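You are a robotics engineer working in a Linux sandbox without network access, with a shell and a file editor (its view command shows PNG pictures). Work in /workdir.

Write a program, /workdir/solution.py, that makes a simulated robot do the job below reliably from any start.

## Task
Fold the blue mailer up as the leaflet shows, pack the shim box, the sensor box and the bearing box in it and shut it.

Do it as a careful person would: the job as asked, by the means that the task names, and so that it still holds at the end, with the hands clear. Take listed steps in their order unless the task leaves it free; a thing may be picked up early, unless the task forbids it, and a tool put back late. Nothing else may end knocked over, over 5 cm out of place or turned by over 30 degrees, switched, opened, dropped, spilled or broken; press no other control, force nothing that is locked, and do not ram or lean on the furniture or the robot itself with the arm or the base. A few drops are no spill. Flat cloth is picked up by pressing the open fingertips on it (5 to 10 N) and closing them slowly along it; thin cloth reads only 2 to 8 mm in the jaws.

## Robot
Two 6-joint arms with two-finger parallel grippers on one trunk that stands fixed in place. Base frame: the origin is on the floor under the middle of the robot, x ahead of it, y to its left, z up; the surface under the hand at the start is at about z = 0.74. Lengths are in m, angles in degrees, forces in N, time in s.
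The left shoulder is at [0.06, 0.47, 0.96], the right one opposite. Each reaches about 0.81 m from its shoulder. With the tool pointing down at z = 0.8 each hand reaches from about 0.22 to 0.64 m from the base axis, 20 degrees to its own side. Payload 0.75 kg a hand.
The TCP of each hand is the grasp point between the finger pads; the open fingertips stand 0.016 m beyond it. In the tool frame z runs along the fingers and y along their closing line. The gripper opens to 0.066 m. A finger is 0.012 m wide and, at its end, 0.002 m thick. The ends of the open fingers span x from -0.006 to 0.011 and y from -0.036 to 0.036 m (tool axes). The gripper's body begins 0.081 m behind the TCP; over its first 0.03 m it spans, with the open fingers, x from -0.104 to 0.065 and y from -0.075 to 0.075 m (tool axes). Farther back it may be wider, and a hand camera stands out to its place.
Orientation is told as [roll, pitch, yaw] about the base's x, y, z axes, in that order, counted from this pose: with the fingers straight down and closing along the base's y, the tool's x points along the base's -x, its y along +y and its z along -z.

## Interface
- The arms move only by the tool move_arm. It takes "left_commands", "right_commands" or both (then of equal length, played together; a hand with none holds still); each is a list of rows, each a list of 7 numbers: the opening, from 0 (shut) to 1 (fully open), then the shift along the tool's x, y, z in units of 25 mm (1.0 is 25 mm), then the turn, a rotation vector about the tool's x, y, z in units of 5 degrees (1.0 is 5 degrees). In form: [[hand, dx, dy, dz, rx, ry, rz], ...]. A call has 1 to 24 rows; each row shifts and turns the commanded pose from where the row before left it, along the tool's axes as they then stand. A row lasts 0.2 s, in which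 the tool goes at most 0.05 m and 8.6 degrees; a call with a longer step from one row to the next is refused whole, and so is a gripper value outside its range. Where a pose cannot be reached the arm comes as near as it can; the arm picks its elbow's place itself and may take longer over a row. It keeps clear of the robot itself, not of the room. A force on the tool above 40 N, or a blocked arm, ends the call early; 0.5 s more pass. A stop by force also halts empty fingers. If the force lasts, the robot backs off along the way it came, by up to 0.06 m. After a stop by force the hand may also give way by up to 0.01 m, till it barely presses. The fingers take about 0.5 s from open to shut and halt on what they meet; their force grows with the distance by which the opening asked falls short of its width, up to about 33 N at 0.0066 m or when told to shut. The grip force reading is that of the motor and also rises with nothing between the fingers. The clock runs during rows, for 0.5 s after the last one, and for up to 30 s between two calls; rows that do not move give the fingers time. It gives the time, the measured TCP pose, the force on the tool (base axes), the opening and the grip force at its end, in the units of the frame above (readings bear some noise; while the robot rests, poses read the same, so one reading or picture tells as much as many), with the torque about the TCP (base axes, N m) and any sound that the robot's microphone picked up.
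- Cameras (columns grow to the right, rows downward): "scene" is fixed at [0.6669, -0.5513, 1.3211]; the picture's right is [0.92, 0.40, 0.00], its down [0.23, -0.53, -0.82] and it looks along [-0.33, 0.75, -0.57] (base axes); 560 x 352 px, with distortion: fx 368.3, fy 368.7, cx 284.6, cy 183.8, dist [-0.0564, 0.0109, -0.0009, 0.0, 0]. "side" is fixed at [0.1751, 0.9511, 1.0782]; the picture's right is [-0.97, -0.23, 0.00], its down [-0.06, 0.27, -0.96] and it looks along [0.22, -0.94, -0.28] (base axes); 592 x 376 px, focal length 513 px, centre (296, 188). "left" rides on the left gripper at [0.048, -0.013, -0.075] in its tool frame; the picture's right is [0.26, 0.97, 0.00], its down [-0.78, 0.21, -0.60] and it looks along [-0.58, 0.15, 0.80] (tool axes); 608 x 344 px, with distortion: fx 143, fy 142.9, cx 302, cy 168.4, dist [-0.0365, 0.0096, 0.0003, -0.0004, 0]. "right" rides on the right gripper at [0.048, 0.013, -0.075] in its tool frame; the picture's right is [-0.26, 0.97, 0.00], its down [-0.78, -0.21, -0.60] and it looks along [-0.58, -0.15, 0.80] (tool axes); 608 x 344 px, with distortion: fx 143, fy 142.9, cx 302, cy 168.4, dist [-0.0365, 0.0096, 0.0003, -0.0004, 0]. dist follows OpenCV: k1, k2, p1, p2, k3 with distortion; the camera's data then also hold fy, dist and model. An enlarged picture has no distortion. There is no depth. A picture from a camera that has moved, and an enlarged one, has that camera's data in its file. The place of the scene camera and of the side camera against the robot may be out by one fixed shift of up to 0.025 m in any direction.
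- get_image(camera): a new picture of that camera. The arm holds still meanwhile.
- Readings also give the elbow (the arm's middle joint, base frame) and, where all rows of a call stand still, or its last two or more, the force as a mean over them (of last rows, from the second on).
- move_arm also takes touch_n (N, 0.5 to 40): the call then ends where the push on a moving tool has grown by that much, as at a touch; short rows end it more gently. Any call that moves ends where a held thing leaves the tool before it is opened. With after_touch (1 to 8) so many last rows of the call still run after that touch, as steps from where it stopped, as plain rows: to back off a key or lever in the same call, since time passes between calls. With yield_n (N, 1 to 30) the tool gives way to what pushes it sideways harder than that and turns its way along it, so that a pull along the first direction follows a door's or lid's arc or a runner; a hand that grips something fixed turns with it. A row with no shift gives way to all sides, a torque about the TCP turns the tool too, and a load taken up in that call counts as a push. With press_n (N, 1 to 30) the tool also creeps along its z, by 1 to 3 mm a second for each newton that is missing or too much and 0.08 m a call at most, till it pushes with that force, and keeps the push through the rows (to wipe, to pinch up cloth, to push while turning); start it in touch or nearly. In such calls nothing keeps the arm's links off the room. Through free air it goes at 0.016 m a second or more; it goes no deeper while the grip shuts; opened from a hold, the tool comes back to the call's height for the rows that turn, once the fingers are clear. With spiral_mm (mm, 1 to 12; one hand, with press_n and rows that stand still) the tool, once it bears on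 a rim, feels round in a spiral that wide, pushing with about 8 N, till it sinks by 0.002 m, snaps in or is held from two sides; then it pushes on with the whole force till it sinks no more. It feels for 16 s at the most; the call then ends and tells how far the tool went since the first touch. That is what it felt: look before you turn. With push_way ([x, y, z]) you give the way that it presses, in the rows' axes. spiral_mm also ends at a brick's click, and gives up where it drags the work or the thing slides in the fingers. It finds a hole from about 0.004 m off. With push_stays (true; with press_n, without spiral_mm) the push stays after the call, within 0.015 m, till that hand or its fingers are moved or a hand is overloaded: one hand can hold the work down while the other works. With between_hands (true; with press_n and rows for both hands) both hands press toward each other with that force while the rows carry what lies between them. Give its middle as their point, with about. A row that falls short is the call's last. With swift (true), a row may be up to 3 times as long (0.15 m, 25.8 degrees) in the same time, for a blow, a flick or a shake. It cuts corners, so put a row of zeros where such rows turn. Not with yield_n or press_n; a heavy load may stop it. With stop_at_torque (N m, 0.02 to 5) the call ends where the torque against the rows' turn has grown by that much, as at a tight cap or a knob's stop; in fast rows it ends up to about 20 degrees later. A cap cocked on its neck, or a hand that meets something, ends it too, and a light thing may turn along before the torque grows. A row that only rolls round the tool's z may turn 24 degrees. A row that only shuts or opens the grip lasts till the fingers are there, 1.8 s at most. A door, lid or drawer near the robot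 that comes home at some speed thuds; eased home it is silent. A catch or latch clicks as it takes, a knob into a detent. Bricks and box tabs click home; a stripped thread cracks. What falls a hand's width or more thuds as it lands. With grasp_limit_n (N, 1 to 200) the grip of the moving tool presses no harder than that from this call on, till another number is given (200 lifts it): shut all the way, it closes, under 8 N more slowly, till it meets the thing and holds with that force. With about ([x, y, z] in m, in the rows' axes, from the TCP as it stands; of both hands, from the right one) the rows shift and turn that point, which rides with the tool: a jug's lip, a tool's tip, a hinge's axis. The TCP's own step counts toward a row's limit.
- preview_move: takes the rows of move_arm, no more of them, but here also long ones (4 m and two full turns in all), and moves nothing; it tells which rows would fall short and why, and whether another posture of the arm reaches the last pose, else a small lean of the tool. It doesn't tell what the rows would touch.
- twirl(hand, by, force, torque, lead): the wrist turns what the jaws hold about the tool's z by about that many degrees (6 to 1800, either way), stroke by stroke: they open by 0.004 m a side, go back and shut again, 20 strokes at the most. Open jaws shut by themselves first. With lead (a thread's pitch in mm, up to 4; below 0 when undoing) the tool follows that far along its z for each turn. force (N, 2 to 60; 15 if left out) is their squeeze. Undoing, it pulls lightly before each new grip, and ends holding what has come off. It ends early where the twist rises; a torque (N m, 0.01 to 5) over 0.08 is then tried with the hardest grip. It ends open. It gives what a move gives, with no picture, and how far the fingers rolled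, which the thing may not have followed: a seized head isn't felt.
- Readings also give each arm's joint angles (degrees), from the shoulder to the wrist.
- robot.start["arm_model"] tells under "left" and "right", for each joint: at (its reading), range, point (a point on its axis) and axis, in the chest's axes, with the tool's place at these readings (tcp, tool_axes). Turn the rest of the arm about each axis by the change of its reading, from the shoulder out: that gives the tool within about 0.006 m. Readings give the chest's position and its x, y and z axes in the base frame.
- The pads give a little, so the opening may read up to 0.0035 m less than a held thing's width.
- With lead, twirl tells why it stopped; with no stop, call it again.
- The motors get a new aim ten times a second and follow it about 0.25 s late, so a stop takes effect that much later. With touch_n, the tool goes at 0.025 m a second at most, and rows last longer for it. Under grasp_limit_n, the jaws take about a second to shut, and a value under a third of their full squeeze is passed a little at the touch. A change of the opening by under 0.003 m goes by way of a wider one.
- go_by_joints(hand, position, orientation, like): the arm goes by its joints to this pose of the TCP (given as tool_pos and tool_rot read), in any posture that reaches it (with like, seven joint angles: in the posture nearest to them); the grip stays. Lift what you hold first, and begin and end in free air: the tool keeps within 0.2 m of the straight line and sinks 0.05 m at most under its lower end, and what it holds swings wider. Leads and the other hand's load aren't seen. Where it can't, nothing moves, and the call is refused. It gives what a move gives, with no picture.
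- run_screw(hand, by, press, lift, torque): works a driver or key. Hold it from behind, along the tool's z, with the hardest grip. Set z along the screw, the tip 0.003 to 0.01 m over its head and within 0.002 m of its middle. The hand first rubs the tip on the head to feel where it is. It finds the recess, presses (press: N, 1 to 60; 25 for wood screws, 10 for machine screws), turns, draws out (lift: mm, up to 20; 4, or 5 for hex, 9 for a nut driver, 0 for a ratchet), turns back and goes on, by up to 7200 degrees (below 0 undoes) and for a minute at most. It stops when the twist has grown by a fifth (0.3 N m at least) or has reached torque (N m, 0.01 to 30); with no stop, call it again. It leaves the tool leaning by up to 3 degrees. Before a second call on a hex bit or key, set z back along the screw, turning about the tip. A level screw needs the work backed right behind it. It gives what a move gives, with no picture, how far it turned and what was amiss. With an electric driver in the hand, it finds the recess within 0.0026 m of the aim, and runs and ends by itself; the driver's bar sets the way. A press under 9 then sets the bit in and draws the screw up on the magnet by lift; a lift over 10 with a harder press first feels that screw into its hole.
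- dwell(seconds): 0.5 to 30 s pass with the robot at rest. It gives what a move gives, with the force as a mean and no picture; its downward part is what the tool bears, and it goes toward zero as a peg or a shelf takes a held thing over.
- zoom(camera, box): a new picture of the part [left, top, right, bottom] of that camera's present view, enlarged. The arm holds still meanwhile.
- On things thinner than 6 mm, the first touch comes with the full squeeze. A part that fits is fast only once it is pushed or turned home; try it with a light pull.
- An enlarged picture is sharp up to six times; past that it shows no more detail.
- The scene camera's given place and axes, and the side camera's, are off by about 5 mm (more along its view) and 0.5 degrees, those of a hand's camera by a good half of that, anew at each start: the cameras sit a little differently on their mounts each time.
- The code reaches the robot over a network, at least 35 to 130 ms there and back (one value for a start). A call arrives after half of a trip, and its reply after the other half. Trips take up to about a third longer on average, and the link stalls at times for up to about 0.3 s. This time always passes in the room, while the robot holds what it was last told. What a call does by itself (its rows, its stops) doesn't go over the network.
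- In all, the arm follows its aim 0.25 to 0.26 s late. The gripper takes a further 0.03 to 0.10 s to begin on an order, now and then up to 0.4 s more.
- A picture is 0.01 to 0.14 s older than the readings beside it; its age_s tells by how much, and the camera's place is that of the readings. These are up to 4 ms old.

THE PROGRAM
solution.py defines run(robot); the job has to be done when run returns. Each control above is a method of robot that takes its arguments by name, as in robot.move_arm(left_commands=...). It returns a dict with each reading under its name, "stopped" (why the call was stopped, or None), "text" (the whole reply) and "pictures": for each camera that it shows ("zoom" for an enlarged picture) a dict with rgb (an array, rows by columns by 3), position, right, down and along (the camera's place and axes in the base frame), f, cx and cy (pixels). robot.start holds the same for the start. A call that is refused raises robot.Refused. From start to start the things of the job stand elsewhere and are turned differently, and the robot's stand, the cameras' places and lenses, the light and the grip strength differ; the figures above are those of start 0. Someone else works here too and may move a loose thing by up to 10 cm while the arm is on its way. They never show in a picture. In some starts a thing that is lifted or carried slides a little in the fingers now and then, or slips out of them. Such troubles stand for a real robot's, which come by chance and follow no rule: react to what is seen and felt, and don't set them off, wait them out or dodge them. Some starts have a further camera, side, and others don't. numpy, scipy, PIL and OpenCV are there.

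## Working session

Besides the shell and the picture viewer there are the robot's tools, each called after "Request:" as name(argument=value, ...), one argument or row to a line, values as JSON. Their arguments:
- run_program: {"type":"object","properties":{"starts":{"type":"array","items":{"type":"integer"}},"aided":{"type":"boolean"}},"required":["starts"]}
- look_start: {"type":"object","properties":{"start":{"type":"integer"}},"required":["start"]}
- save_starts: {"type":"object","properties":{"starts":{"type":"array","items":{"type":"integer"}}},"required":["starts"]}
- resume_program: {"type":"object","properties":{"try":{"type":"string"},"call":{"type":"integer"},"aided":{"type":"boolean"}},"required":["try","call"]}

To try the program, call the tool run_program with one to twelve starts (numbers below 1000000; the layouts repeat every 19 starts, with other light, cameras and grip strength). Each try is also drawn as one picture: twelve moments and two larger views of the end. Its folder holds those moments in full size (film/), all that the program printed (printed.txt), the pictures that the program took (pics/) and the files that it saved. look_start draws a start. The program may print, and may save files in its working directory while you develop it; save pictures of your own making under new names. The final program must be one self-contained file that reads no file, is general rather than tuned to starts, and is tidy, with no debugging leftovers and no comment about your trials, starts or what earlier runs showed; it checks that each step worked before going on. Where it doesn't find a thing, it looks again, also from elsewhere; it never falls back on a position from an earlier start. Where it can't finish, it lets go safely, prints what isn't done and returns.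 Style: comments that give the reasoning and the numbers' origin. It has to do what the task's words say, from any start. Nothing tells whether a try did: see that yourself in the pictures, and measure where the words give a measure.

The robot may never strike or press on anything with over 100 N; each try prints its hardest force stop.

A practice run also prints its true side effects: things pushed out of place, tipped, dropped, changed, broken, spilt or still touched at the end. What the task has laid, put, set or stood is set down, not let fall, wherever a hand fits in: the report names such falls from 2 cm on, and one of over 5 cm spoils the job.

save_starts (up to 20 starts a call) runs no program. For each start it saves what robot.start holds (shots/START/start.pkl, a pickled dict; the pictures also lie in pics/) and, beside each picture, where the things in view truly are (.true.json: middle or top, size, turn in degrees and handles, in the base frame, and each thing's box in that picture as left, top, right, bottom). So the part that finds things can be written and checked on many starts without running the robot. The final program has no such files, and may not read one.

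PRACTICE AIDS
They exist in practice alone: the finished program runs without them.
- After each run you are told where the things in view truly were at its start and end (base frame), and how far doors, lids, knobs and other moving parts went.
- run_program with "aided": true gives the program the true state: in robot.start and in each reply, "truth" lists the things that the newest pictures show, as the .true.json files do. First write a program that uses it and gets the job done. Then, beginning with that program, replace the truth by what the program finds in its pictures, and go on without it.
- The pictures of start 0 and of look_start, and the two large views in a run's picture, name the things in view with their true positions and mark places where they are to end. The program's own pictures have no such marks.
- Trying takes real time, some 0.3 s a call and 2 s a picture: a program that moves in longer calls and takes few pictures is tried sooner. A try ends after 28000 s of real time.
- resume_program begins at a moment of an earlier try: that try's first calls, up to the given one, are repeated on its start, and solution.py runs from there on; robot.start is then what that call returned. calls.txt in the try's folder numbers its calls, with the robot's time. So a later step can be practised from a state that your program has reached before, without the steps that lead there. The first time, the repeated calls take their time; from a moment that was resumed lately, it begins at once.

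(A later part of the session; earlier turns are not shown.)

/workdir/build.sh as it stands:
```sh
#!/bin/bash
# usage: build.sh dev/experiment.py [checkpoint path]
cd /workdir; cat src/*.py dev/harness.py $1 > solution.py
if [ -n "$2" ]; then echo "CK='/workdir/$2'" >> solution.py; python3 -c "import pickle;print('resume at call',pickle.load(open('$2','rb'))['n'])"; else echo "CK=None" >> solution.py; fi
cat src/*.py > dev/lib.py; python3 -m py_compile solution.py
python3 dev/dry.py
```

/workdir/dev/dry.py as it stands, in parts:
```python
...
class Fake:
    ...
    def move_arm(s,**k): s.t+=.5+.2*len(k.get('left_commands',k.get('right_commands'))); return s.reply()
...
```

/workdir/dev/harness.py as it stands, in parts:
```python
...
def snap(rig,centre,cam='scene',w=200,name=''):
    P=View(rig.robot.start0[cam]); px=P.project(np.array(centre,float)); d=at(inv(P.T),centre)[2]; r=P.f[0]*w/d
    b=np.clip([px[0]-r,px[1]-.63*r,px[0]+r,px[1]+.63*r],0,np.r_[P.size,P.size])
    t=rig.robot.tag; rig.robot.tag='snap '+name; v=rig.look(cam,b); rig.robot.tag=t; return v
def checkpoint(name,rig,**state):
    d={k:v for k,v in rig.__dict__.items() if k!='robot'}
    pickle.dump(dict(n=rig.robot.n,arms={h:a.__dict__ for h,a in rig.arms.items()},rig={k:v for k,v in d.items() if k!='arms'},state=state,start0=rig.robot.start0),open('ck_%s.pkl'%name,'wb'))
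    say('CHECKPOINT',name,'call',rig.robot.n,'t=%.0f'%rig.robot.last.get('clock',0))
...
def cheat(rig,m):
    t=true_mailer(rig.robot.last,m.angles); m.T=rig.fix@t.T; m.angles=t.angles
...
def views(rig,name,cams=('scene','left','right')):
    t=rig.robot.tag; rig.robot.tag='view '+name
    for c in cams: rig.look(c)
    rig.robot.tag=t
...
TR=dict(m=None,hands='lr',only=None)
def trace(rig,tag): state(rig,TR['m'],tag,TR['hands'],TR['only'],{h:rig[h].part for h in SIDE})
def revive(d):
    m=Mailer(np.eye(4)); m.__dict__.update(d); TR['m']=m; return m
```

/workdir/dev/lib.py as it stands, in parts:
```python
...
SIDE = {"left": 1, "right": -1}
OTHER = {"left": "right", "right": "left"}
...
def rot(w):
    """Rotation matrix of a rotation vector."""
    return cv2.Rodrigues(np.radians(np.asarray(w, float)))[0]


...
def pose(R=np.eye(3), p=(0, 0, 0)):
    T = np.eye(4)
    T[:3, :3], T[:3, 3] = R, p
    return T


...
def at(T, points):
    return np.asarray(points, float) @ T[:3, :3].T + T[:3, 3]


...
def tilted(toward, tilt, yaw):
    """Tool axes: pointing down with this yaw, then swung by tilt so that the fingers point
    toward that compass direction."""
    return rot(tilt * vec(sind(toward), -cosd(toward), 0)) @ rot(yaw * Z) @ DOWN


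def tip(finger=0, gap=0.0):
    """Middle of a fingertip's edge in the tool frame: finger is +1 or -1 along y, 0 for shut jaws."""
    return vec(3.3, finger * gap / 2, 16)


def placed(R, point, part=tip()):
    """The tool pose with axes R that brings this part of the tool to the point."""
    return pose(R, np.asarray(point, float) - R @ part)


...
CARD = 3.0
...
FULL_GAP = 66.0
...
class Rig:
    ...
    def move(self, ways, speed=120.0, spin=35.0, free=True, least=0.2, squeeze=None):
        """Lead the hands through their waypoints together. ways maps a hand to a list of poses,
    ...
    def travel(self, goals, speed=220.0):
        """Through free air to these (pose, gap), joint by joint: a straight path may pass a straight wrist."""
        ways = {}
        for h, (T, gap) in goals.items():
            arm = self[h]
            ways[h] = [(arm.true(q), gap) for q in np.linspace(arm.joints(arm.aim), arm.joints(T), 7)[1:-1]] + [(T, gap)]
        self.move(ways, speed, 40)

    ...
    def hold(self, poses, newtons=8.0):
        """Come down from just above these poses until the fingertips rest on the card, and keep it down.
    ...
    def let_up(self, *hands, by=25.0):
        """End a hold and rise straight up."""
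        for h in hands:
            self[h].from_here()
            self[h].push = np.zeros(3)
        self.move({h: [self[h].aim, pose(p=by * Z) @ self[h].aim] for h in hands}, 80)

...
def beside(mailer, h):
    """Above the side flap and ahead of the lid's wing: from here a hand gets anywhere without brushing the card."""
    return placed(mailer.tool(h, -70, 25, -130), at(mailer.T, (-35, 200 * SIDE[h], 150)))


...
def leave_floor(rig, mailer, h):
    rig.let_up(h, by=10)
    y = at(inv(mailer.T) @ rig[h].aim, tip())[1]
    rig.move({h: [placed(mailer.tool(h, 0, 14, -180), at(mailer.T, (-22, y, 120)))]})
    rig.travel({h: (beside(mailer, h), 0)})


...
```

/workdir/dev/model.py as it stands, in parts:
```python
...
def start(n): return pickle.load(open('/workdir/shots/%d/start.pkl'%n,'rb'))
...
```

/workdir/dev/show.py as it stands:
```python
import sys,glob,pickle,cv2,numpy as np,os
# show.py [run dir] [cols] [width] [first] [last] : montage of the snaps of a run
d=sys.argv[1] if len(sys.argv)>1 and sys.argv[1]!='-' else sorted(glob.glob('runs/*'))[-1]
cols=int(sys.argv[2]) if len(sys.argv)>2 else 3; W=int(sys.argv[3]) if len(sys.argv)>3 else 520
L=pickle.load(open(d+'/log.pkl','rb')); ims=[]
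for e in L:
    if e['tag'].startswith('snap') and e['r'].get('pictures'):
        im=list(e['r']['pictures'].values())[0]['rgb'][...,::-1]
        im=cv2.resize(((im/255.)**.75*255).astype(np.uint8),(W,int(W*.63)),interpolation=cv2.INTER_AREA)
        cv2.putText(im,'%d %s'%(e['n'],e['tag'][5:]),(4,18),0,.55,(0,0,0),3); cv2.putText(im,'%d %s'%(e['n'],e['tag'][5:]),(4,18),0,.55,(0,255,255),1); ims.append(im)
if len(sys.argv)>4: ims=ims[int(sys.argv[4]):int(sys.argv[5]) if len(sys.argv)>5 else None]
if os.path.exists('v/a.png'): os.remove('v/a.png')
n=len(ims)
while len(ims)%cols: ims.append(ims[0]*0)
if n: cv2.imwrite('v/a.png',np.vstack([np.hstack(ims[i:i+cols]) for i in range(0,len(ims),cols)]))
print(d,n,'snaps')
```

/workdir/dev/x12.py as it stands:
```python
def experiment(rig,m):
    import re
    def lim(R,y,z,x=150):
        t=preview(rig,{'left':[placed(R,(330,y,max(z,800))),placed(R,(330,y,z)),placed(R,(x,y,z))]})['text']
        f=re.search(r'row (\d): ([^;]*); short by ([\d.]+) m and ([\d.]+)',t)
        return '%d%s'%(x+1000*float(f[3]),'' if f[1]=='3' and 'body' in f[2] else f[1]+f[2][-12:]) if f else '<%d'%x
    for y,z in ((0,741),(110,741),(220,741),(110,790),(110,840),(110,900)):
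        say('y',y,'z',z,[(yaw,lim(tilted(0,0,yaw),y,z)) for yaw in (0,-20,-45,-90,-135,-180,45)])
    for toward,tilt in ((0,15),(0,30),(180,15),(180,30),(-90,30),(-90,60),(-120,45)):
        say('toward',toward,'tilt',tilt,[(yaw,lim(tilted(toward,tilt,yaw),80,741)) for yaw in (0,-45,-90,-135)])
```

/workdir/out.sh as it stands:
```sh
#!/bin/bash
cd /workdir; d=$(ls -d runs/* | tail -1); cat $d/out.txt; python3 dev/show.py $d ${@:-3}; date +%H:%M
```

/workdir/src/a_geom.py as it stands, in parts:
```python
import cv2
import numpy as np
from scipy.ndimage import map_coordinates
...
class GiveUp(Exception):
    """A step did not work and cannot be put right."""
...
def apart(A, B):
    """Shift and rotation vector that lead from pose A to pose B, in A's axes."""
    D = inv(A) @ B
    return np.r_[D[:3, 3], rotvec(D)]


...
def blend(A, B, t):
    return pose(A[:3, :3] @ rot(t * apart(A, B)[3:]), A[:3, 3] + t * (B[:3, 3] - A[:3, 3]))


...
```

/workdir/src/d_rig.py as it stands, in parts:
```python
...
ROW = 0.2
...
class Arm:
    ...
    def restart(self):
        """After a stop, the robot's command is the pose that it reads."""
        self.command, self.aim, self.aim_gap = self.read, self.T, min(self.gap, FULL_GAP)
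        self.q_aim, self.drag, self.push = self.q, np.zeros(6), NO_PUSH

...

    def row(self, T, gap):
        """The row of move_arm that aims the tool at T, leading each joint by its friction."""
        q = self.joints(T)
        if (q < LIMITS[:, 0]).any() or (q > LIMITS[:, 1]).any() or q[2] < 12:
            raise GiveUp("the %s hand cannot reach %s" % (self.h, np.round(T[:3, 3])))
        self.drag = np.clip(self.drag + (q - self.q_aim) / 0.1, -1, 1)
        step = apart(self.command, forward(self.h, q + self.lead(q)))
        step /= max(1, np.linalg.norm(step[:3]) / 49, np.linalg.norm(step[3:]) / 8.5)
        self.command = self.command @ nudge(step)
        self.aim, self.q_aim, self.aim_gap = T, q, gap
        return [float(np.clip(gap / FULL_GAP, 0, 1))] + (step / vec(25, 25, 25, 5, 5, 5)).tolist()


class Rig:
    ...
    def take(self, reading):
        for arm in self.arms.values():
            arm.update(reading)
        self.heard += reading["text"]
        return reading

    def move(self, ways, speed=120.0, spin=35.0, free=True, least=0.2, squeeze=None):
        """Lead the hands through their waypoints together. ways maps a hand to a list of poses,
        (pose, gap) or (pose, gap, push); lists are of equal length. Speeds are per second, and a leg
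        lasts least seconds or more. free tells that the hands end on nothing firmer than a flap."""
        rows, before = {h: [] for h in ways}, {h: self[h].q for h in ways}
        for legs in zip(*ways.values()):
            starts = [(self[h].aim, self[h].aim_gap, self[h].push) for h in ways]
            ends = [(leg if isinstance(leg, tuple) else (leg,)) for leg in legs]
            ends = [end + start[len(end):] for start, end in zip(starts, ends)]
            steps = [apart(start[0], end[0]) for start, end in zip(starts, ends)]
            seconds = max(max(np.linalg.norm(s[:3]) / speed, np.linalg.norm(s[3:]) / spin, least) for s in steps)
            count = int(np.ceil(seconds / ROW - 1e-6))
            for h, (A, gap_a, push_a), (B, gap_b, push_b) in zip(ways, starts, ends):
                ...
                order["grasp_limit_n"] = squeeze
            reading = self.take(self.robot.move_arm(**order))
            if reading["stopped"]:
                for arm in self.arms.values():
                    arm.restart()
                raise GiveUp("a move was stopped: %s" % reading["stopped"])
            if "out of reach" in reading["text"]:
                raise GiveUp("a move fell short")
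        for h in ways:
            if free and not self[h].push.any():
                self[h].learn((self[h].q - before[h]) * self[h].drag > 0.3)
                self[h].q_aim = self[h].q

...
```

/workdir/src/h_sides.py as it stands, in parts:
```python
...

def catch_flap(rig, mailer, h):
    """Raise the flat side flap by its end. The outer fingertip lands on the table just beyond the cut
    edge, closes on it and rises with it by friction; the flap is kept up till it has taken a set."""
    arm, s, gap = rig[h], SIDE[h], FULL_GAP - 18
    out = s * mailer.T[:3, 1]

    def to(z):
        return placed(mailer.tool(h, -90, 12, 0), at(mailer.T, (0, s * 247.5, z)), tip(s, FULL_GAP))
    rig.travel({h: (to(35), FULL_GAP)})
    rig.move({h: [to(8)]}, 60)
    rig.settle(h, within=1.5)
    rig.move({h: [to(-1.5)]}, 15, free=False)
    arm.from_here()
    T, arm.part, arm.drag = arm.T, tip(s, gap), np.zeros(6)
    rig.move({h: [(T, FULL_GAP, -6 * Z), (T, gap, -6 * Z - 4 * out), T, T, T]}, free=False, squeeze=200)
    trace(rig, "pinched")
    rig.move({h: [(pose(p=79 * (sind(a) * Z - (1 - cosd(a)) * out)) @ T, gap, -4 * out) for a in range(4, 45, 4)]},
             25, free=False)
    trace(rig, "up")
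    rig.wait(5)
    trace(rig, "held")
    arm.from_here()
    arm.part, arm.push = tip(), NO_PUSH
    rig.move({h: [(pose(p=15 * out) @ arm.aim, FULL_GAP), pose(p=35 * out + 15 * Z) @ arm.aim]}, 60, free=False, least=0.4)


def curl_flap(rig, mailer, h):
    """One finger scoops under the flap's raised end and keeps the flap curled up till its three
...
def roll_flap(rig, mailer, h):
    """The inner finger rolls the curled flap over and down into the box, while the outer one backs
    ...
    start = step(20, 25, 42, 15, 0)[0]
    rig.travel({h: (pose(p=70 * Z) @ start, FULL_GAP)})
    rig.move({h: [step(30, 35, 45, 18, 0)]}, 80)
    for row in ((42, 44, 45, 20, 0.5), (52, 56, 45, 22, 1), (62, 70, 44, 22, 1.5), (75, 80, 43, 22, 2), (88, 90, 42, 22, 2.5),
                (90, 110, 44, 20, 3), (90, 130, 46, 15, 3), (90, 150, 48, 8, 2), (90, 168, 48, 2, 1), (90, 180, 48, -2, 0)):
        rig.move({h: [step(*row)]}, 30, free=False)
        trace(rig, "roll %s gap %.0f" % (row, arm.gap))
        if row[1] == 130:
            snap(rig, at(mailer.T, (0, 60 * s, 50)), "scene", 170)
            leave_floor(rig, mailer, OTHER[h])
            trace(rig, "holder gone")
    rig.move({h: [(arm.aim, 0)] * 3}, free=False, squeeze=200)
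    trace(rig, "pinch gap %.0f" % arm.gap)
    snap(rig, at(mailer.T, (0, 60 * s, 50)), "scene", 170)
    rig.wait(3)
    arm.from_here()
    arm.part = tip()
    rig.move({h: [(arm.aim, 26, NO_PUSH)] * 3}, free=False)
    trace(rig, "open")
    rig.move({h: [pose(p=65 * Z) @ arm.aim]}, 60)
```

```bash
cd /workdir; ./out.sh
```

```text
holding t667 l[-2 217 82] e[-1 1 0] M(403,0,0 y-3 t0) F=87 B=80 Lfe=102 Lbe=103 Lout=0 Ltop=5 Lin=8
under t674 l[1 223 4] e[-1 1 0] M(403,0,0 y-3 t0) Lout=0 Ltop=5 Lin=8
scoop (8, 18, 54) t675 l[0 222 34] e[0 -1 2] M(403,0,0 y-3 t0) Lout=7 Ltop=9 Lin=11
scoop (18, 24, 54, 60, 66, 0.5) t676 l[0 209 63] e[0 0 0] M(403,0,0 y-3 t0) Lout=17 Ltop=12 Lin=14
scoop (34, 30, 52, 60, 66, 1) t678 l[0 183 93] e[0 0 1] M(403,0,0 y-3 t0) Lout=33 Ltop=15 Lin=18
scoop (52, 32, 50, 60, 60, 1.5) t680 l[-1 146 115] e[1 1 0] M(403,0,0 y-3 t0) Lout=54 Ltop=14 Lin=17
scoop (70, 34, 48, 60, 45, 2) t681 l[-2 107 126] e[2 2 -2] M(403,0,0 y-3 t0) Lout=74 Ltop=13 Lin=16
scoop (86, 40, 46, 58, 25, 2.5) t683 l[-4 67 120] e[4 3 -1] M(403,0,0 y-3 t0) Lout=91 Ltop=15 Lin=18
scoop (90, 60, 46, 55, 5, 3) t685 l[-2 49 107] e[2 1 -3] M(403,0,0 y-3 t0) Lout=91 Ltop=33 Lin=25
scoop (90, 78, 46, 52, 0, 4) t686 l[0 47 107] e[-5 -2 -16] M(406,-2,0 y-5 t0) Lout=91 Ltop=39 Lin=18
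held t692 l[0 47 107] e[-6 -1 -16] M(407,-3,0 y-5 t0) Lout=91 Ltop=41 Lin=16
curled t698 l[-13 247 159] e[-1 1 -1] M(407,-3,0 y-5 t0) Lin=11
CHECKPOINT curled_left call 379 t=698
roll (42, 44, 45, 20, 0.5) gap 66 t707 l[0 154 103] e[0 1 -2] M(407,-2,0 y-5 t0) F=86 B=80 Lfe=102 Lout=53 Ltop=21 Lin=11
roll (52, 56, 45, 22, 1) gap 66 t708 l[-2 126 110] e[3 1 -1] M(407,-2,0 y-5 t0) F=86 B=80 Lfe=102 Lbe=103 Lout=64 Ltop=23 Lin=12
roll (62, 70, 44, 22, 1.5) gap 66 t710 l[-3 97 106] e[3 1 1] M(407,-2,0 y-5 t0) F=86 B=80 Lfe=102 Lbe=103 Lout=80 Ltop=23 Lin=12
roll (75, 80, 43, 22, 2) gap 66 t712 l[0 71 97] e[0 -1 1] M(407,-2,0 y-5 t0) F=86 B=80 Lfe=102 Lbe=103 Lout=91 Ltop=36 Lin=17
roll (88, 90, 42, 22, 2.5) gap 49 t714 l[2 66 94] e[-14 -13 -12] M(415,-7,0 y-9 t0) F=86 B=79 Lfe=146 Lbe=104 Lout=93 Ltop=49 Lin=5
   [387] TEXT stops so far: 1, the hardest at 40 N
   [387] TEXT stopped in row 3 (left hand): the force on the tool passed its limit at 40 N (the readings are from after the stop); the commanded pose is now the measured one
Traceback (most recent call last):
  File "solution.py", line 1045, in run
    try: experiment(rig,**state)
         ~~~~~~~~~~^^^^^^^^^^^^^
  File "solution.py", line 1107, in experiment
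    roll_flap(rig,m,h); cheat(rig,m); trace(rig,'rolled')
    ~~~~~~~~~^^^^^^^^^
  File "solution.py", line 975, in roll_flap
    rig.move({h: [step(*row)]}, 30, free=False)
    ~~~~~~~~^^^^^^^^^^^^^^^^^^^^^^^^^^^^^^^^^^^
  File "solution.py", line 540, in move
    raise GiveUp("a move was stopped: %s" % reading["stopped"])
<run_path>.GiveUp: a move was stopped: stopped in row 3 (left hand): the force on the tool passed its limit at 40 N (the readings are from after the stop); the commanded pose is now the measured one

runs/051_start1 1 snaps
12:05
```

```bash
cd /workdir; python3 - <<'EOF'
s=open('src/h_sides.py').read()
s=s.replace('''def catch_flap(''','''def straddle(rig, mailer, h):
    """Hold the floor down with the inner finger, the outer one beyond the side wall: so the gripper's
    rail is out of the way of the inner wall that the other hand rolls over."""
    arm, s = rig[h], SIDE[h]
    R, arm.part = mailer.T[:3, :3] @ rot(5 * s * X) @ tilted(0, 12, 180), tip(s, FULL_GAP)
    rig.travel({h: (placed(R, at(mailer.T, (-12, 58 * s, 120)), arm.part), FULL_GAP)})
    T = placed(R, at(mailer.T, (0, 61 * s, CARD + 1.5)), arm.part)
    rig.move({h: [pose(p=40 * Z) @ T]})
    rig.hold({h: T}, 22)


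def unstraddle(rig, mailer, h):
    rig.let_up(h, by=10)
    rig.move({h: [pose(p=mailer.T[:3, :3] @ (-15, 5 * SIDE[h], 100)) @ rig[h].aim]})
    rig[h].part = tip()
    rig.travel({h: (beside(mailer, h), FULL_GAP)})


def catch_flap(''')
s=s.replace('''            leave_floor(rig, mailer, OTHER[h])
            trace(rig, "holder gone")
''','')
open('src/h_sides.py','w').write(s)
EOF
cat > dev/x20.py <<'EOF'
def angles(rig,m,h):
    views(rig,'x',('scene',h)); cheat(rig,m); return [m.angles[h+' '+k] for k in ('outer wall','wall top','inner wall')]
def experiment(rig,m):
    m=revive(m)
    for h in SIDE:
        o=OTHER[h]; s=SIDE[h]; N=h[0].upper(); TR['only']='F B %sfe %sbe %sout %stop %sin'%(N,N,N,N,N); TR['hands']=h[0]
        if s>0: leave_floor(rig,m,o)
        straddle(rig,m,o)
        cheat(rig,m); trace(rig,'holding'); TR['only']='%sout %stop %sin'%(N,N,N)
        for k in range(4):
            if s>0: break
            catch_flap(rig,m,h); a=angles(rig,m,h); trace(rig,'caught')
            if 2*a[0]+a[1]+a[2]>5: break
        else: return
        curl_flap(rig,m,h); a=angles(rig,m,h); trace(rig,'curled')
        checkpoint('curled_'+h,rig,m=m.__dict__)
        TR['only']='F B %sfe %sbe %sout %stop %sin'%(N,N,N,N,N)
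        roll_flap(rig,m,h); cheat(rig,m); trace(rig,'rolled')
        rig.travel({h:(beside(m,h),0)}); unstraddle(rig,m,o); snap(rig,at(m.T,(0,60*s,50)),'scene',170); a=angles(rig,m,h); trace(rig,'end')
        checkpoint('side_'+h,rig,m=m.__dict__)
        if a[2]<75: return
EOF
./build.sh dev/x20.py runs/050_start1/ck_360.pkl
```

```text
resume at call 360
dry: 73 s straddle:912 r tip-1/floor -2; roll_flap:993 l rail/o_rail 10; roll_flap:997 l rail/o_rail 5; roll_flap:1003 l rail/o_rail 5; roll_flap:1005 l f+1/Lfe 4,rail/o_rail 6
```

Request:
resume_program(
  try="050_start1",
  call=360,
  aided=true,
)

```text
start 1: the program ran to its end; ended at 731 s after 38 calls; force stops 0; side effects: spares box is still touched; spares box left side is still touched; spares box left inner is still touched; picture: runs/052_start1/film.png
truly, at the start (base frame, m): blue mailer middle [0.298, -0.024, 0.741], turned -61.0 degrees; shim box middle [0.337, 0.45, 0.748], turned 135.0 degrees; blue mailer inside top [0.301, -0.022, 0.743], turned -61.0 degrees; sensor box middle [0.496, 0.313, 0.748], turned 99.0 degrees; bearing box middle [0.226, -0.379, 0.748], turned 143.0 degrees; blue mailer left lid wing middle [0.407, 0.16, 0.741], turned to 0.0 degrees (shut 90.0, open 0.0); blue mailer left back ear middle [0.323, 0.121, 0.741], turned to 0.0 degrees (shut 90.0, open 0.0); blue mailer right outer wall middle [0.36, -0.138, 0.741], turned to -0.0 degrees (shut 90.0, open 0.0); blue mailer right wall top middle [0.379, -0.173, 0.741], turned to 0.0 degrees (shut 90.0, open 0.0); blue mailer right front ear middle [0.272, -0.169, 0.741], turned to -0.0 degrees (shut 90.0, open 0.0); blue mailer right back ear middle [0.433, -0.081, 0.741], turned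 to 0.0 degrees (shut 90.0, open 0.0); blue mailer left inner wall middle [0.198, 0.16, 0.741], turned to 0.0 degrees (shut 90.0, open 0.0); blue mailer right inner wall middle [0.398, -0.207, 0.741], turned to 0.0 degrees (shut 90.0, open 0.0); blue mailer front wall middle [0.216, -0.068, 0.741], turned to -0.0 degrees (shut 90.0, open 0.0); blue mailer left wall top middle [0.216, 0.125, 0.741], turned to 0.0 degrees (shut 90.0, open 0.0); blue mailer back wall middle [0.379, 0.021, 0.741], turned to -0.0 degrees (shut 90.0, open 0.0)
truly, at the end (base frame, m): blue mailer middle [0.403, 0.0, 0.741], turned -93.0 degrees; shim box middle [0.337, 0.45, 0.748], turned 135.0 degrees; blue mailer inside top [0.407, 0.0, 0.743], turned -93.0 degrees; sensor box middle [0.496, 0.313, 0.748], turned 99.0 degrees; bearing box middle [0.226, -0.379, 0.748], turned 143.0 degrees; blue mailer left inner wall middle [0.407, 0.08, 0.783], turned to 104.7 degrees (shut 90.0, open 0.0); blue mailer left outer wall middle [0.408, 0.094, 0.778], turned to 89.4 degrees (shut 90.0, open 0.0); blue mailer left front ear middle [0.375, 0.092, 0.778], turned to 89.5 degrees (shut 90.0, open 0.0); blue mailer left wall top middle [0.408, 0.091, 0.816], turned to 62.8 degrees (shut 90.0, open 0.0); blue mailer right front ear middle [0.365, -0.082, 0.778], turned to 102.4 degrees (shut 90.0, open 0.0); blue mailer right outer wall middle [0.396, -0.13, 0.742], turned to 0.2 degrees (shut 90.0, open 0.0); blue mailer left back ear middle [0.446, 0.088, 0.781], turned to 89.4 degrees (shut 90.0, open 0.0); blue mailer right back ear middle [0.437, -0.086, 0.78], turned to 102.5 degrees (shut 90.0, open 0.0); blue mailer right wall top middle [0.394, -0.169, 0.742], turned to 0.4 degrees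 (shut 90.0, open 0.0); blue mailer front wall middle [0.344, 0.003, 0.778], turned to 86.6 degrees (shut 90.0, open 0.0); blue mailer back wall middle [0.466, -0.003, 0.778], turned to 79.8 degrees (shut 90.0, open 0.0)
truly, parts that move: blue mailer left lid wing turns from 90 (shut) to 0 (open) degrees: 0 at the start, 0 to 0.8 on the way, 0.7 at the end; blue mailer left back ear turns from 90 (shut) to 0 (open) degrees: 0 at the start, 0 to 102.7 on the way, 89.4 at the end; blue mailer right outer wall turns from 90 (shut) to 0 (open) degrees: -0 at the start, -0 to 0.4 on the way, 0.2 at the end; blue mailer right wall top turns from 90 (shut) to 0 (open) degrees: 0 at the start, 0 to 0.4 on the way, 0.4 at the end; blue mailer right front ear turns from 90 (shut) to 0 (open) degrees: -0 at the start, -0 to 102.5 on the way, 102.4 at the end; blue mailer right back ear turns from 90 (shut) to 0 (open) degrees: 0 at the start, 0 to 102.6 on the way, 102.5 at the end; blue mailer left inner wall turns from 90 (shut) to 0 (open) degrees: 0 at the start, 0 to 104.7 on the way, 104.7 at the end; blue mailer right inner wall turns from 90 (shut) to 0 (open) degrees: 0 at the start, -0.1 to 0 on the way, -0.1 at the end
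```

```bash
cd /workdir; ./out.sh
```

```text
holding t680 l[-4 217 84] e[0 0 -2] M(403,1,0 y-3 t0) F=87 B=80 Lout=0 Ltop=5 Lin=8
under t687 l[1 224 6] e[-1 0 -2] M(403,1,0 y-3 t0) Lout=0 Ltop=5 Lin=8
scoop (8, 18, 54) t688 l[1 221 35] e[-1 0 1] M(403,1,0 y-3 t0) Lout=7 Ltop=9 Lin=11
scoop (18, 24, 54, 60, 66, 0.5) t690 l[1 210 62] e[-1 0 0] M(403,1,0 y-3 t0) Lout=16 Ltop=12 Lin=14
scoop (34, 30, 52, 60, 66, 1) t692 l[2 182 95] e[-2 1 -1] M(403,1,0 y-3 t0) Lout=33 Ltop=15 Lin=18
scoop (52, 32, 50, 60, 60, 1.5) t693 l[-2 145 116] e[2 2 -1] M(403,1,0 y-3 t0) Lout=54 Ltop=14 Lin=17
scoop (70, 34, 48, 60, 45, 2) t695 l[-3 105 127] e[3 3 -4] M(403,1,0 y-3 t0) Lout=74 Ltop=13 Lin=15
scoop (86, 40, 46, 58, 25, 2.5) t696 l[-4 67 121] e[4 4 -2] M(403,1,0 y-3 t0) Lout=91 Ltop=15 Lin=18
scoop (90, 60, 46, 55, 5, 3) t698 l[-2 47 106] e[3 4 -1] M(403,1,0 y-3 t0) Lout=91 Ltop=35 Lin=26
scoop (90, 78, 46, 52, 0, 4) t699 l[-2 42 90] e[2 2 1] M(403,1,0 y-3 t0) Lout=90 Ltop=54 Lin=25
held t705 l[-2 41 89] e[2 3 2] M(403,1,0 y-3 t0) Lout=91 Ltop=56 Lin=24
curled t711 l[1 244 160] e[-1 1 -2] M(403,1,0 y-3 t0) Ltop=31 Lin=11
CHECKPOINT curled_left call 386 t=711
roll (42, 44, 45, 20, 0.5) gap 66 t720 l[1 154 104] e[-1 1 -2] M(403,1,0 y-3 t0) F=86 B=80 Lfe=102 Lout=50 Ltop=31 Lin=11
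roll (52, 56, 45, 22, 1) gap 66 t721 l[-2 127 109] e[1 0 0] M(403,1,0 y-3 t0) F=86 Lfe=102 Lbe=103 Lout=59 Ltop=31 Lin=11
roll (62, 70, 44, 22, 1.5) gap 66 t723 l[-2 97 107] e[2 1 0] M(403,1,0 y-3 t0) F=86 Lfe=102 Lbe=103 Lout=75 Ltop=35 Lin=12
roll (75, 80, 43, 22, 2) gap 66 t724 l[-2 71 98] e[2 0 0] M(403,1,0 y-3 t0) F=86 Lfe=102 Lbe=103 Lout=86 Ltop=45 Lin=16
roll (88, 90, 42, 22, 2.5) gap 50 t726 l[0 53 81] e[0 -4 1] M(403,1,0 y-3 t0) F=86 Lfe=102 Lbe=103 Lout=91 Ltop=66 Lin=21
roll (90, 110, 44, 20, 3) gap 53 t728 l[3 48 65] e[-3 -2 0] M(403,1,0 y-3 t0) F=86 B=80 Lfe=102 Lbe=100 Lout=90 Ltop=70 Lin=40
roll (90, 130, 46, 15, 3) gap 46 t729 l[3 55 48] e[-3 -4 1] M(403,1,0 y-3 t0) F=87 B=80 Lfe=97 Lbe=92 Lout=89 Ltop=71 Lin=65
roll (90, 150, 48, 8, 2) gap 32 t730 l[3 63 39] e[-3 -2 -3] M(403,1,0 y-3 t0) F=87 B=80 Lfe=92 Lbe=89 Lout=89 Ltop=69 Lin=84
   [398] TEXT stopped in row 2 (left hand): the held thing left the tool; the commanded pose is now the measured one
Traceback (most recent call last):
  File "solution.py", line 1061, in run
    try: experiment(rig,**state)
         ~~~~~~~~~~^^^^^^^^^^^^^
  File "solution.py", line 1123, in experiment
    roll_flap(rig,m,h); cheat(rig,m); trace(rig,'rolled')
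    ~~~~~~~~~^^^^^^^^^
  File "solution.py", line 993, in roll_flap
    rig.move({h: [step(*row)]}, 30, free=False)
    ~~~~~~~~^^^^^^^^^^^^^^^^^^^^^^^^^^^^^^^^^^^
  File "solution.py", line 540, in move
    raise GiveUp("a move was stopped: %s" % reading["stopped"])
<run_path>.GiveUp: a move was stopped: stopped in row 2 (left hand): the held thing left the tool; the commanded pose is now the measured one

runs/052_start1 1 snaps
12:09
```

```bash
cd /workdir; python3 - <<'EOF'
import pickle
L=pickle.load(open('runs/052_start1/log.pkl','rb'))
for e in L[-12:]:
    r=e['r']
    if 'clock' in r: print(e['n'],r['left_wrist_force'],r['left_finger_gap'],r['left_grip_force'],r['right_wrist_force'],r['right_tool_pos'])
print(L[-1]['r']['text'][:400])
EOF
```

```text
387 [5.1, -2.8, -3.5] 0.0657 0.0 [2.4, 0.9, 18.8] [0.3928, -0.0883, 0.7609]
388 [2.3, -0.3, 3.4] 0.0657 0.1 [1.6, 0.5, 18.6] [0.3928, -0.0883, 0.7609]
389 [0.1, 0.4, -5.7] 0.0657 0.1 [1.5, 1.4, 18.2] [0.3928, -0.0885, 0.7609]
390 [-6.3, 6.7, 0.9] 0.0657 0.1 [1.1, 0.4, 19.0] [0.3928, -0.0885, 0.7609]
391 [-6.8, 5.0, 1.4] 0.0657 0.1 [2.0, 1.1, 18.6] [0.3928, -0.0885, 0.7609]
392 [-5.1, 6.0, 3.9] 0.0657 0.4 [2.3, 1.0, 17.6] [0.3928, -0.0885, 0.7609]
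393 [-5.7, 7.3, 4.6] 0.0499 0.2 [2.2, 1.0, 18.9] [0.3928, -0.0885, 0.7609]
394 [-4.7, 5.3, 4.2] 0.053 0.5 [2.4, 0.3, 18.9] [0.3928, -0.0885, 0.7609]
395 [-5.8, 6.3, 3.0] 0.0462 0.8 [2.1, 0.8, 19.4] [0.3928, -0.0885, 0.7609]
397 [-6.9, 6.3, 4.7] 0.0325 1.2 [0.8, 0.9, 18.7] [0.3928, -0.0886, 0.7609]
398 [5.5, -6.4, 0.5] 0.0211 2.4 [-0.6, -1.8, 2.5] [0.3927, -0.0887, 0.761]
clock: 731.3
left_tool_pos: [0.4004, 0.0843, 0.7881]
left_tool_rot: [4.3, 10.6, -175.3]
left_wrist_force: [5.5, -6.4, 0.5]
left_wrist_torque: [0.2, 0.1, -0.01]
left_finger_gap: 0.0211
left_grip_force: 2.4
left_joint angles: [51.0, 38.9, 0.0, 86.0, -8.8, 45.7, -119.1]
left_elbow: [0.208, 0.287, 1.1559]
right_tool_pos: [0.3927, -0.0887, 0.761]
right_tool_rot: [4.2, 12.9, 176.2]
right_wrist_force: [-
```

```bash
cd /workdir; python3 - <<'EOF'
s=open('src/d_rig.py').read()
a=s.index('        rows, before = {h: []'); b=s.index('        for h in ways:\n            if free and')
s=s[:a]+'''        plan, before = [], {h: self[h].q for h in ways}
        starts = [(self[h].aim, self[h].aim_gap, self[h].push) for h in ways]
        for legs in zip(*ways.values()):
            ends = [(leg if isinstance(leg, tuple) else (leg,)) for leg in legs]
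            ends = [end + start[len(end):] for start, end in zip(starts, ends)]
            steps = [apart(start[0], end[0]) for start, end in zip(starts, ends)]
            seconds = max(max(np.linalg.norm(s[:3]) / speed, np.linalg.norm(s[3:]) / spin, least) for s in steps)
            count = int(np.ceil(seconds / ROW - 1e-6))
            plan += [{h: (blend(A, B, t), gap_a + t * (gap_b - gap_a), push_a + t * (push_b - push_a))
                      for h, (A, gap_a, push_a), (B, gap_b, push_b) in zip(ways, starts, ends)}
                     for t in np.arange(1, count + 1) / count]
            starts = ends
        while plan:
            order = {h + "_commands": [self[h].row(*aims[h]) for aims in plan[:24]] for h in plan[0]}
            if squeeze:
                order["grasp_limit_n"] = squeeze
            reading = self.take(self.robot.move_arm(**order))
            stop = re.search(r"row (\\d+).*left the tool", reading["stopped"] or "")
            if stop:
                # Card that gives way between the jaws reads as a lost grip. The stop has ended every
                # push, so the rest of the way is told to both hands; the caller checks its own grip.
                stay = {h: (arm.aim, arm.aim_gap, arm.push) for h, arm in self.arms.items()}
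                plan = [{**stay, **aims} for aims in plan[int(stop[1]) - 1:]]
                for arm in self.arms.values():
                    arm.command = arm.read
            elif reading["stopped"] or "out of reach" in reading["text"]:
                for arm in self.arms.values():
                    arm.restart()
                raise GiveUp("a move was stopped: %s" % (reading["stopped"] or "out of reach"))
            else:
                plan = plan[24:]
'''+s[b:]
s=s.replace('''    def row(self, T, gap):''','''    def row(self, T, gap, push):''').replace('''        self.drag = np.clip(self.drag + (q - self.q_aim) / 0.1, -1, 1)
''','''        self.drag, self.push = np.clip(self.drag + (q - self.q_aim) / 0.1, -1, 1), push
''')
open('src/d_rig.py','w').write(s)
s=open('src/a_geom.py').read().replace('import cv2\n','import re\n\nimport cv2\n',1); open('src/a_geom.py','w').write(s)
s=open('src/h_sides.py').read()
s=s.replace('''    trace(rig, "pinch gap %.0f" % arm.gap)
''','''    trace(rig, "pinch gap %.0f" % arm.gap)
    for d in (3, 6):
        rig.move({h: [(arm.aim, 0, -2.5 * d * Z)] * 2}, free=False)
        trace(rig, "down gap %.0f" % arm.gap)
''').replace('''            snap(rig, at(mailer.T, (0, 60 * s, 50)), "scene", 170)
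''','''            pass
''')
open('src/h_sides.py','w').write(s)
s=open('dev/x20.py').read()
s=s.replace('''        if s>0: leave_floor(rig,m,o)
        straddle(rig,m,o)
''','''        if s<0: straddle(rig,m,o)
''').replace("        curl_flap(rig,m,h); a","        if s<0: curl_flap(rig,m,h)\n        a")
open('dev/x20.py','w').write(s)
EOF
./build.sh dev/x20.py runs/052_start1/ck_curled_left.pkl
```

```text
resume at call 386
y: experiment(rig,**state)
         ~~~~~~~~~~^^^^^^^^^^^^^
  File "solution.py", line 1136, in experiment
    roll_flap(rig,m,h); cheat(rig,m); trace(rig,'rolled')
    ~~~~~~~~~^^^^^^^^^
  File "solution.py", line 999, in roll_flap
    rig.travel({h: (pose(p=70 * Z) @ start, FULL_GAP)})
    ~~~~~~~~~~^^^^^^^^^^^^^^^^^^^^^^^^^^^^^^^^^^^^^^^^^
  File "solution.py", line 564, in travel
    self.move(ways, speed, 40)
    ~~~~~~~~~^^^^^^^^^^^^^^^^^
  File "solution.py", line 535, in move
    order = {h + "_commands": [self[h].row(*aims[h]) for aims in plan[:24]] for h in plan[0]}
                               ~~~~~~~~~~~^^^^^^^^^^
TypeError: spy() takes 3 positional arguments but 4 were given


dry: 0 s 
```

Request:
resume_program(
  try="052_start1",
  call=386,
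  aided=true,
)

```text
start 1: the program ran to its end; ended at 752 s after 29 calls; force stops 0; side effects: none; picture: runs/053_start1/film.png
truly, at the start (base frame, m): blue mailer middle [0.298, -0.024, 0.741], turned -61.0 degrees; shim box middle [0.337, 0.45, 0.748], turned 135.0 degrees; blue mailer inside top [0.301, -0.022, 0.743], turned -61.0 degrees; sensor box middle [0.496, 0.313, 0.748], turned 99.0 degrees; bearing box middle [0.226, -0.379, 0.748], turned 143.0 degrees; blue mailer left lid wing middle [0.407, 0.16, 0.741], turned to 0.0 degrees (shut 90.0, open 0.0); blue mailer left back ear middle [0.323, 0.121, 0.741], turned to 0.0 degrees (shut 90.0, open 0.0); blue mailer right outer wall middle [0.36, -0.138, 0.741], turned to -0.0 degrees (shut 90.0, open 0.0); blue mailer right wall top middle [0.379, -0.173, 0.741], turned to 0.0 degrees (shut 90.0, open 0.0); blue mailer right front ear middle [0.272, -0.169, 0.741], turned to -0.0 degrees (shut 90.0, open 0.0); blue mailer right back ear middle [0.433, -0.081, 0.741], turned to 0.0 degrees (shut 90.0, open 0.0); blue mailer left inner wall middle [0.198, 0.16, 0.741], turned to 0.0 degrees (shut 90.0, open 0.0); blue mailer right inner wall middle [0.398, -0.207, 0.741], turned to 0.0 degrees (shut 90.0, open 0.0); blue mailer front wall middle [0.216, -0.068, 0.741], turned to -0.0 degrees (shut 90.0, open 0.0); blue mailer left wall top middle [0.216, 0.125, 0.741], turned to 0.0 degrees (shut 90.0, open 0.0); blue mailer back wall middle [0.379, 0.021, 0.741], turned to -0.0 degrees (shut 90.0, open 0.0)
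truly, at the end (base frame, m): blue mailer middle [0.403, -0.002, 0.741], turned -93.0 degrees; shim box middle [0.337, 0.45, 0.748], turned 135.0 degrees; blue mailer inside top [0.407, -0.002, 0.743], turned -93.0 degrees; sensor box middle [0.496, 0.313, 0.748], turned 99.0 degrees; bearing box middle [0.226, -0.379, 0.748], turned 143.0 degrees; blue mailer left wall top middle [0.411, 0.137, 0.802], turned to 37.6 degrees (shut 90.0, open 0.0); blue mailer left inner wall middle [0.409, 0.103, 0.819], turned to 69.5 degrees (shut 90.0, open 0.0); blue mailer left lid wing middle [0.494, 0.102, 0.865], turned to 0.7 degrees (shut 90.0, open 0.0); blue mailer right lid wing middle [0.481, -0.116, 0.866], turned to 1.0 degrees (shut 90.0, open 0.0); blue mailer right inner wall middle [0.391, -0.211, 0.742], turned to -0.1 degrees (shut 90.0, open 0.0); blue mailer left outer wall middle [0.41, 0.114, 0.77], turned to 51.5 degrees (shut 90.0, open 0.0); blue mailer right wall top middle [0.393, -0.171, 0.742], turned to 0.4 degrees (shut 90.0, open 0.0); blue mailer right front ear middle [0.364, -0.084, 0.778], turned to 102.4 degrees (shut 90.0, open 0.0); blue mailer left front ear middle [0.375, 0.09, 0.778], turned to 89.5 degrees (shut 90.0, open 0.0); blue mailer right outer wall middle [0.396, -0.132, 0.742], turned to 0.3 degrees (shut 90.0, open 0.0); blue mailer left back ear middle [0.445, 0.086, 0.78], turned to 89.1 degrees (shut 90.0, open 0.0)
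truly, parts that move: blue mailer left lid wing turns from 90 (shut) to 0 (open) degrees: 0 at the start, 0 to 0.8 on the way, 0.7 at the end; blue mailer left back ear turns from 90 (shut) to 0 (open) degrees: 0 at the start, 0 to 102.7 on the way, 89.1 at the end; blue mailer right outer wall turns from 90 (shut) to 0 (open) degrees: -0 at the start, -0 to 0.7 on the way, 0.3 at the end; blue mailer right wall top turns from 90 (shut) to 0 (open) degrees: 0 at the start, 0 to 0.4 on the way, 0.4 at the end; blue mailer right front ear turns from 90 (shut) to 0 (open) degrees: -0 at the start, -0 to 102.5 on the way, 102.4 at the end; blue mailer right back ear turns from 90 (shut) to 0 (open) degrees: 0 at the start, 0 to 102.6 on the way, 102.5 at the end; blue mailer left inner wall turns from 90 (shut) to 0 (open) degrees: 0 at the start, 0 to 117.4 on the way, 69.5 at the end; blue mailer right inner wall turns from 90 (shut) to 0 (open) degrees: 0 at the start, -0.1 to 0 on the way, -0.1 at the end
```

```bash
cd /workdir; ./out.sh
```

```text
holding t711 l[1 244 160] e[-1 1 -2] M(403,1,0 y-3 t0) F=86 B=80 Ltop=31 Lin=11
curled t711 l[1 244 160] e[-1 1 -2] M(403,1,0 y-3 t0) Ltop=31 Lin=11
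CHECKPOINT curled_left call 388 t=711
roll (42, 44, 45, 20, 0.5) gap 66 t720 l[0 153 103] e[0 2 -2] M(403,1,0 y-3 t0) F=86 B=80 Lfe=102 Lout=50 Ltop=31 Lin=11
roll (52, 56, 45, 22, 1) gap 66 t721 l[-2 126 110] e[2 1 -1] M(403,1,0 y-3 t0) F=86 Lfe=102 Lbe=103 Lout=60 Ltop=31 Lin=11
roll (62, 70, 44, 22, 1.5) gap 66 t723 l[-2 97 108] e[1 1 -1] M(403,1,0 y-3 t0) F=86 Lfe=102 Lbe=103 Lout=74 Ltop=35 Lin=12
roll (75, 80, 43, 22, 2) gap 66 t724 l[-1 70 99] e[1 1 -1] M(403,1,0 y-3 t0) F=86 Lfe=102 Lbe=103 Lout=86 Ltop=45 Lin=16
roll (88, 90, 42, 22, 2.5) gap 50 t726 l[0 53 82] e[0 -4 0] M(403,1,0 y-3 t0) F=86 Lfe=102 Lbe=103 Lout=91 Ltop=65 Lin=21
roll (90, 110, 44, 20, 3) gap 53 t728 l[3 47 66] e[-3 -1 -1] M(403,1,0 y-3 t0) F=86 B=80 Lfe=102 Lbe=101 Lout=91 Ltop=71 Lin=38
roll (90, 130, 46, 15, 3) gap 46 t729 l[2 54 49] e[-2 -4 0] M(403,1,0 y-3 t0) F=86 B=80 Lfe=97 Lbe=92 Lout=89 Ltop=71 Lin=63
roll (90, 150, 48, 8, 2) gap 34 t730 l[2 63 39] e[-2 -2 -3] M(403,1,0 y-3 t0) F=86 B=80 Lfe=92 Lbe=89 Lout=89 Ltop=68 Lin=83
   [399] TEXT stopped in row 2 (left hand): the held thing left the tool; the commanded pose is now the measured one
roll (90, 168, 48, 2, 1) gap 21 t733 l[1 75 36] e[-2 1 -7] M(404,0,1 y-3 t1) F=86 B=80 Lfe=90 Lbe=89 Lout=89 Ltop=64 Lin=104
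roll (90, 180, 48, -2, 0) gap 11 t734 l[0 84 35] e[-3 3 -8] M(404,-1,1 y-4 t1) F=86 B=80 Lfe=90 Lbe=90 Lout=90 Ltop=65 Lin=114
pinch gap 10 t735 l[-1 84 35] e[-2 3 -9] M(404,-1,1 y-4 t1) F=86 B=81 Lfe=90 Lbe=90 Lout=90 Ltop=62 Lin=117
down gap 10 t736 l[-1 85 33] e[-1 3 -7] M(404,-2,0 y-3 t0) F=86 B=81 Lfe=90 Lbe=90 Lout=90 Ltop=62 Lin=117
down gap 10 t737 l[-1 85 33] e[-1 3 -7] M(403,-2,0 y-3 t0) F=86 B=81 Lfe=90 Lbe=90 Lout=90 Ltop=62 Lin=117
open t742 l[-2 89 30] e[1 0 3] M(403,-2,0 y-3 t0) F=86 B=81 Lfe=90 Lbe=90 Lout=90 Ltop=59 Lin=111
rolled t744 l[0 88 110] e[-1 2 -12] M(403,-2,0 y-3 t0) F=86 Lfe=90 Lbe=89 Lout=52 Ltop=38 Lin=70
end t752 l[-34 200 157] e[-1 0 -7] M(403,-2,0 y-3 t0) Lfe=90 Lbe=89 Lout=52 Ltop=38 Lin=70
CHECKPOINT side_left call 415 t=752
runs/053_start1 2 snaps
12:14
```

```bash
cd /workdir
ls runs | tail -9; python3 - <<'EOF'
import pickle
for d in ('045','046','047','048'):
    L=pickle.load(open('runs/%s_start1/log.pkl'%d,'rb')); o=[]; p=None
    for e in L:
        t={t['name']:t for t in e['r'].get('truth',[])}.get('blue mailer back wall')
        if t and (p is None or abs(t['now']-p)>.7): p=t['now']; o.append('%d%s:%.0f'%(e['n'],''.join(k[0] for k in e['k'] if 'comm' in k),p))
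    print(d,' '.join(o))
EOF
cat dev/dry.py | head -50; cat dev/x18.py
```

```text
045_start1
046_start1
047_start1
048_start1
049_start1
050_start1
051_start1
052_start1
053_start1
045 129r:81 136l:80 139l:79 144r:77 147r:70 148r:70
046 181r:70
047 184r:70 192l:71 193l:80 194l:84 195l:90 196l:89 197l:88 198l:87 199l:89 202:91 204l:86 205l:83 214l:82 234r:88 235r:92 237r:87 239r:84 240r:88 242r:88 243:86 245r:83 255r:82
048 267r:82 272r:81 327r:80
# dry run of solution.py with ideal arms: catches reach errors, python errors and clashes with table/plate/other arm
import sys,os,pickle,glob; sys.path.insert(0,'/workdir/dev')
import plan; from plan import *
os.makedirs('/tmp/dry',exist_ok=True); os.chdir('/tmp/dry')
G={'__name__':'x'}; exec(compile(open('/workdir/solution.py').read(),'solution.py','exec'),G)
if G['CK']:
    n=pickle.load(open(G['CK'],'rb'))['n']; L=pickle.load(open(os.path.dirname(G['CK'])+'/log.pkl','rb'))
    last=dict([e['r'] for e in L if e['n']<=n and 'clock' in e['r']][-1]); last['text']=''
else: last=start(int(sys.argv[1]) if len(sys.argv)>1 else 1)
P0=pickle.load(open(G['CK'],'rb'))['start0'] if G['CK'] else last['pictures']
class Fake:
    Refused=RuntimeError; start=last; rig=None; t=0; seen={}
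    def reply(s):
        r=dict(last,stopped=None,text='',clock=s.t)
        for h,a in s.rig.arms.items():
            T=forward(h,a.q_aim); R=T[:3,:3]@DOWN.T
            r[h+'_tool_pos']=list(T[:3,3]/1000); r[h+'_tool_rot']=list(np.degrees([np.arctan2(R[2,1],R[2,2]),-np.arcsin(R[2,0]),np.arctan2(R[1,0],R[0,0])])); r[h+'_finger_gap']=a.aim_gap/1000
        return r
    def move_arm(s,**k): s.t+=.5+.2*len(k.get('left_commands',k.get('right_commands'))); return s.reply()
    def dwell(s,seconds): s.t+=seconds; return s.reply()
    def go_by_joints(s,**k): return s.reply()
    def get_image(s,camera): return dict(pictures={camera:P0.get(camera,P0['scene'])})
    def zoom(s,camera,box): return dict(pictures={'zoom':P0['scene']})
fake=Fake(); b=G['begin']
def begin(*a):
    r,st=b(*a); fake.rig=r; return r,st
G['begin']=begin; row=G['Arm'].row; worst={}; cnt=[0]
def spy(a,T,gap):
    o=row(a,T,gap); cnt[0]+=1
    if cnt[0]%3==0:
        f=sys._getframe(); ls=[]; free=False
        while f:
            if f.f_code.co_name=='move' and f.f_code.co_filename=='solution.py': free=f.f_locals['free']
            if f.f_code.co_filename=='solution.py' and f.f_code.co_name not in('move','travel','hold','let_up','settle','run'): ls.append('%s:%d'%(f.f_code.co_name,f.f_lineno))
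            f=f.f_back
        other=fake.rig[OTHER[a.h]]; W={k:RM[k] for k in('table','plate')}; W.update({'o_'+k:v for k,v in arm(other.h,other.aim,other.aim_gap).items()})
        found=[(d,x+'/'+y) for d,x,y in gaps(a.h,T,gap,W) if not(y=='table' and x[0] in 'tf' and x!='fore') and d<(4 if y=='table' else 12)]
        m=G['TR']['m']
        if free and m is not None:
            ang={G['SHORT'][k]:v for k,v in m.angles.items()}; F=frames(ang)
            found+=[(d,x+'/'+y) for d,x,y in gaps(a.h,T,gap,{n:SL[n].at(m.T@F[n]) for n in SL}) if d<(-2 if x[:3]=='tip' else 4)]
        if slack(a.h,T)<5: found.append((slack(a.h,T),'slack'))
        for d,w in found: k=(ls[0],a.h,w); worst[k]=min(worst.get(k,99),d)
    return o
_le=G['lift_edge']; G['lift_edge']=lambda *a,**k:_le(*a,**k) or True
G['cheat']=G['survey']=lambda *a,**k:None
G['Arm'].row=spy; G['run'](fake)
out=open('out.txt').read() if G['_out'] else ''
if 'Traceback' in out: print(out[out.index('Traceback'):][-700:])
by={}
def experiment(rig,m):
    m=revive(m); h='left'; W='front wall'; TR['only']='F B'; TR['hands']=''
    hold_floor(rig,m,'right',(24,-79),(-90,49,-88),20); cheat(rig,m)
    R=m.tool(h,-60,10,-90)
    def to(a,off,dz=0): return placed(R,at(m.frame(W,{W:a}),(-56.5-62,35,1.5+off))+dz*Z)
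    rig.travel({h:(to(86,20,60),0)}); rig.move({h:[to(86,20)]})
    for a,t in ((82,0),(82,8),(75,0),(75,8),(60,0),(60,8),(40,0),(40,8)):
        rig.move({h:[to(a,6)]},60,free=False)
        if t: rig.wait(t)
        a0=now(rig,'F'); rig.move({h:[to(86,20)]},120); a1=now(rig,'F'); rig.wait(3); say('out %d for %d s: at %.1f then %.1f %.1f'%(a,t,a0,a1,now(rig,'F')),truth(rig,'B')); cheat(rig,m)
    f=m.angles[W]
    rig.move({h:[to(86,20,50),to(f-5,-20,50),to(f-5,-20)]})
    for a,t in ((80,0),(90,0),(90,8),(105,0),(105,8)):
        rig.move({h:[to(a,-6)]},60,free=False)
        if t: rig.wait(t)
        a0=now(rig,'F'); rig.move({h:[to(f-5,-20)]},120); a1=now(rig,'F'); rig.wait(3); say('in %d for %d s: at %.1f then %.1f %.1f'%(a,t,a0,a1,now(rig,'F')),truth(rig,'B')); cheat(rig,m)
```

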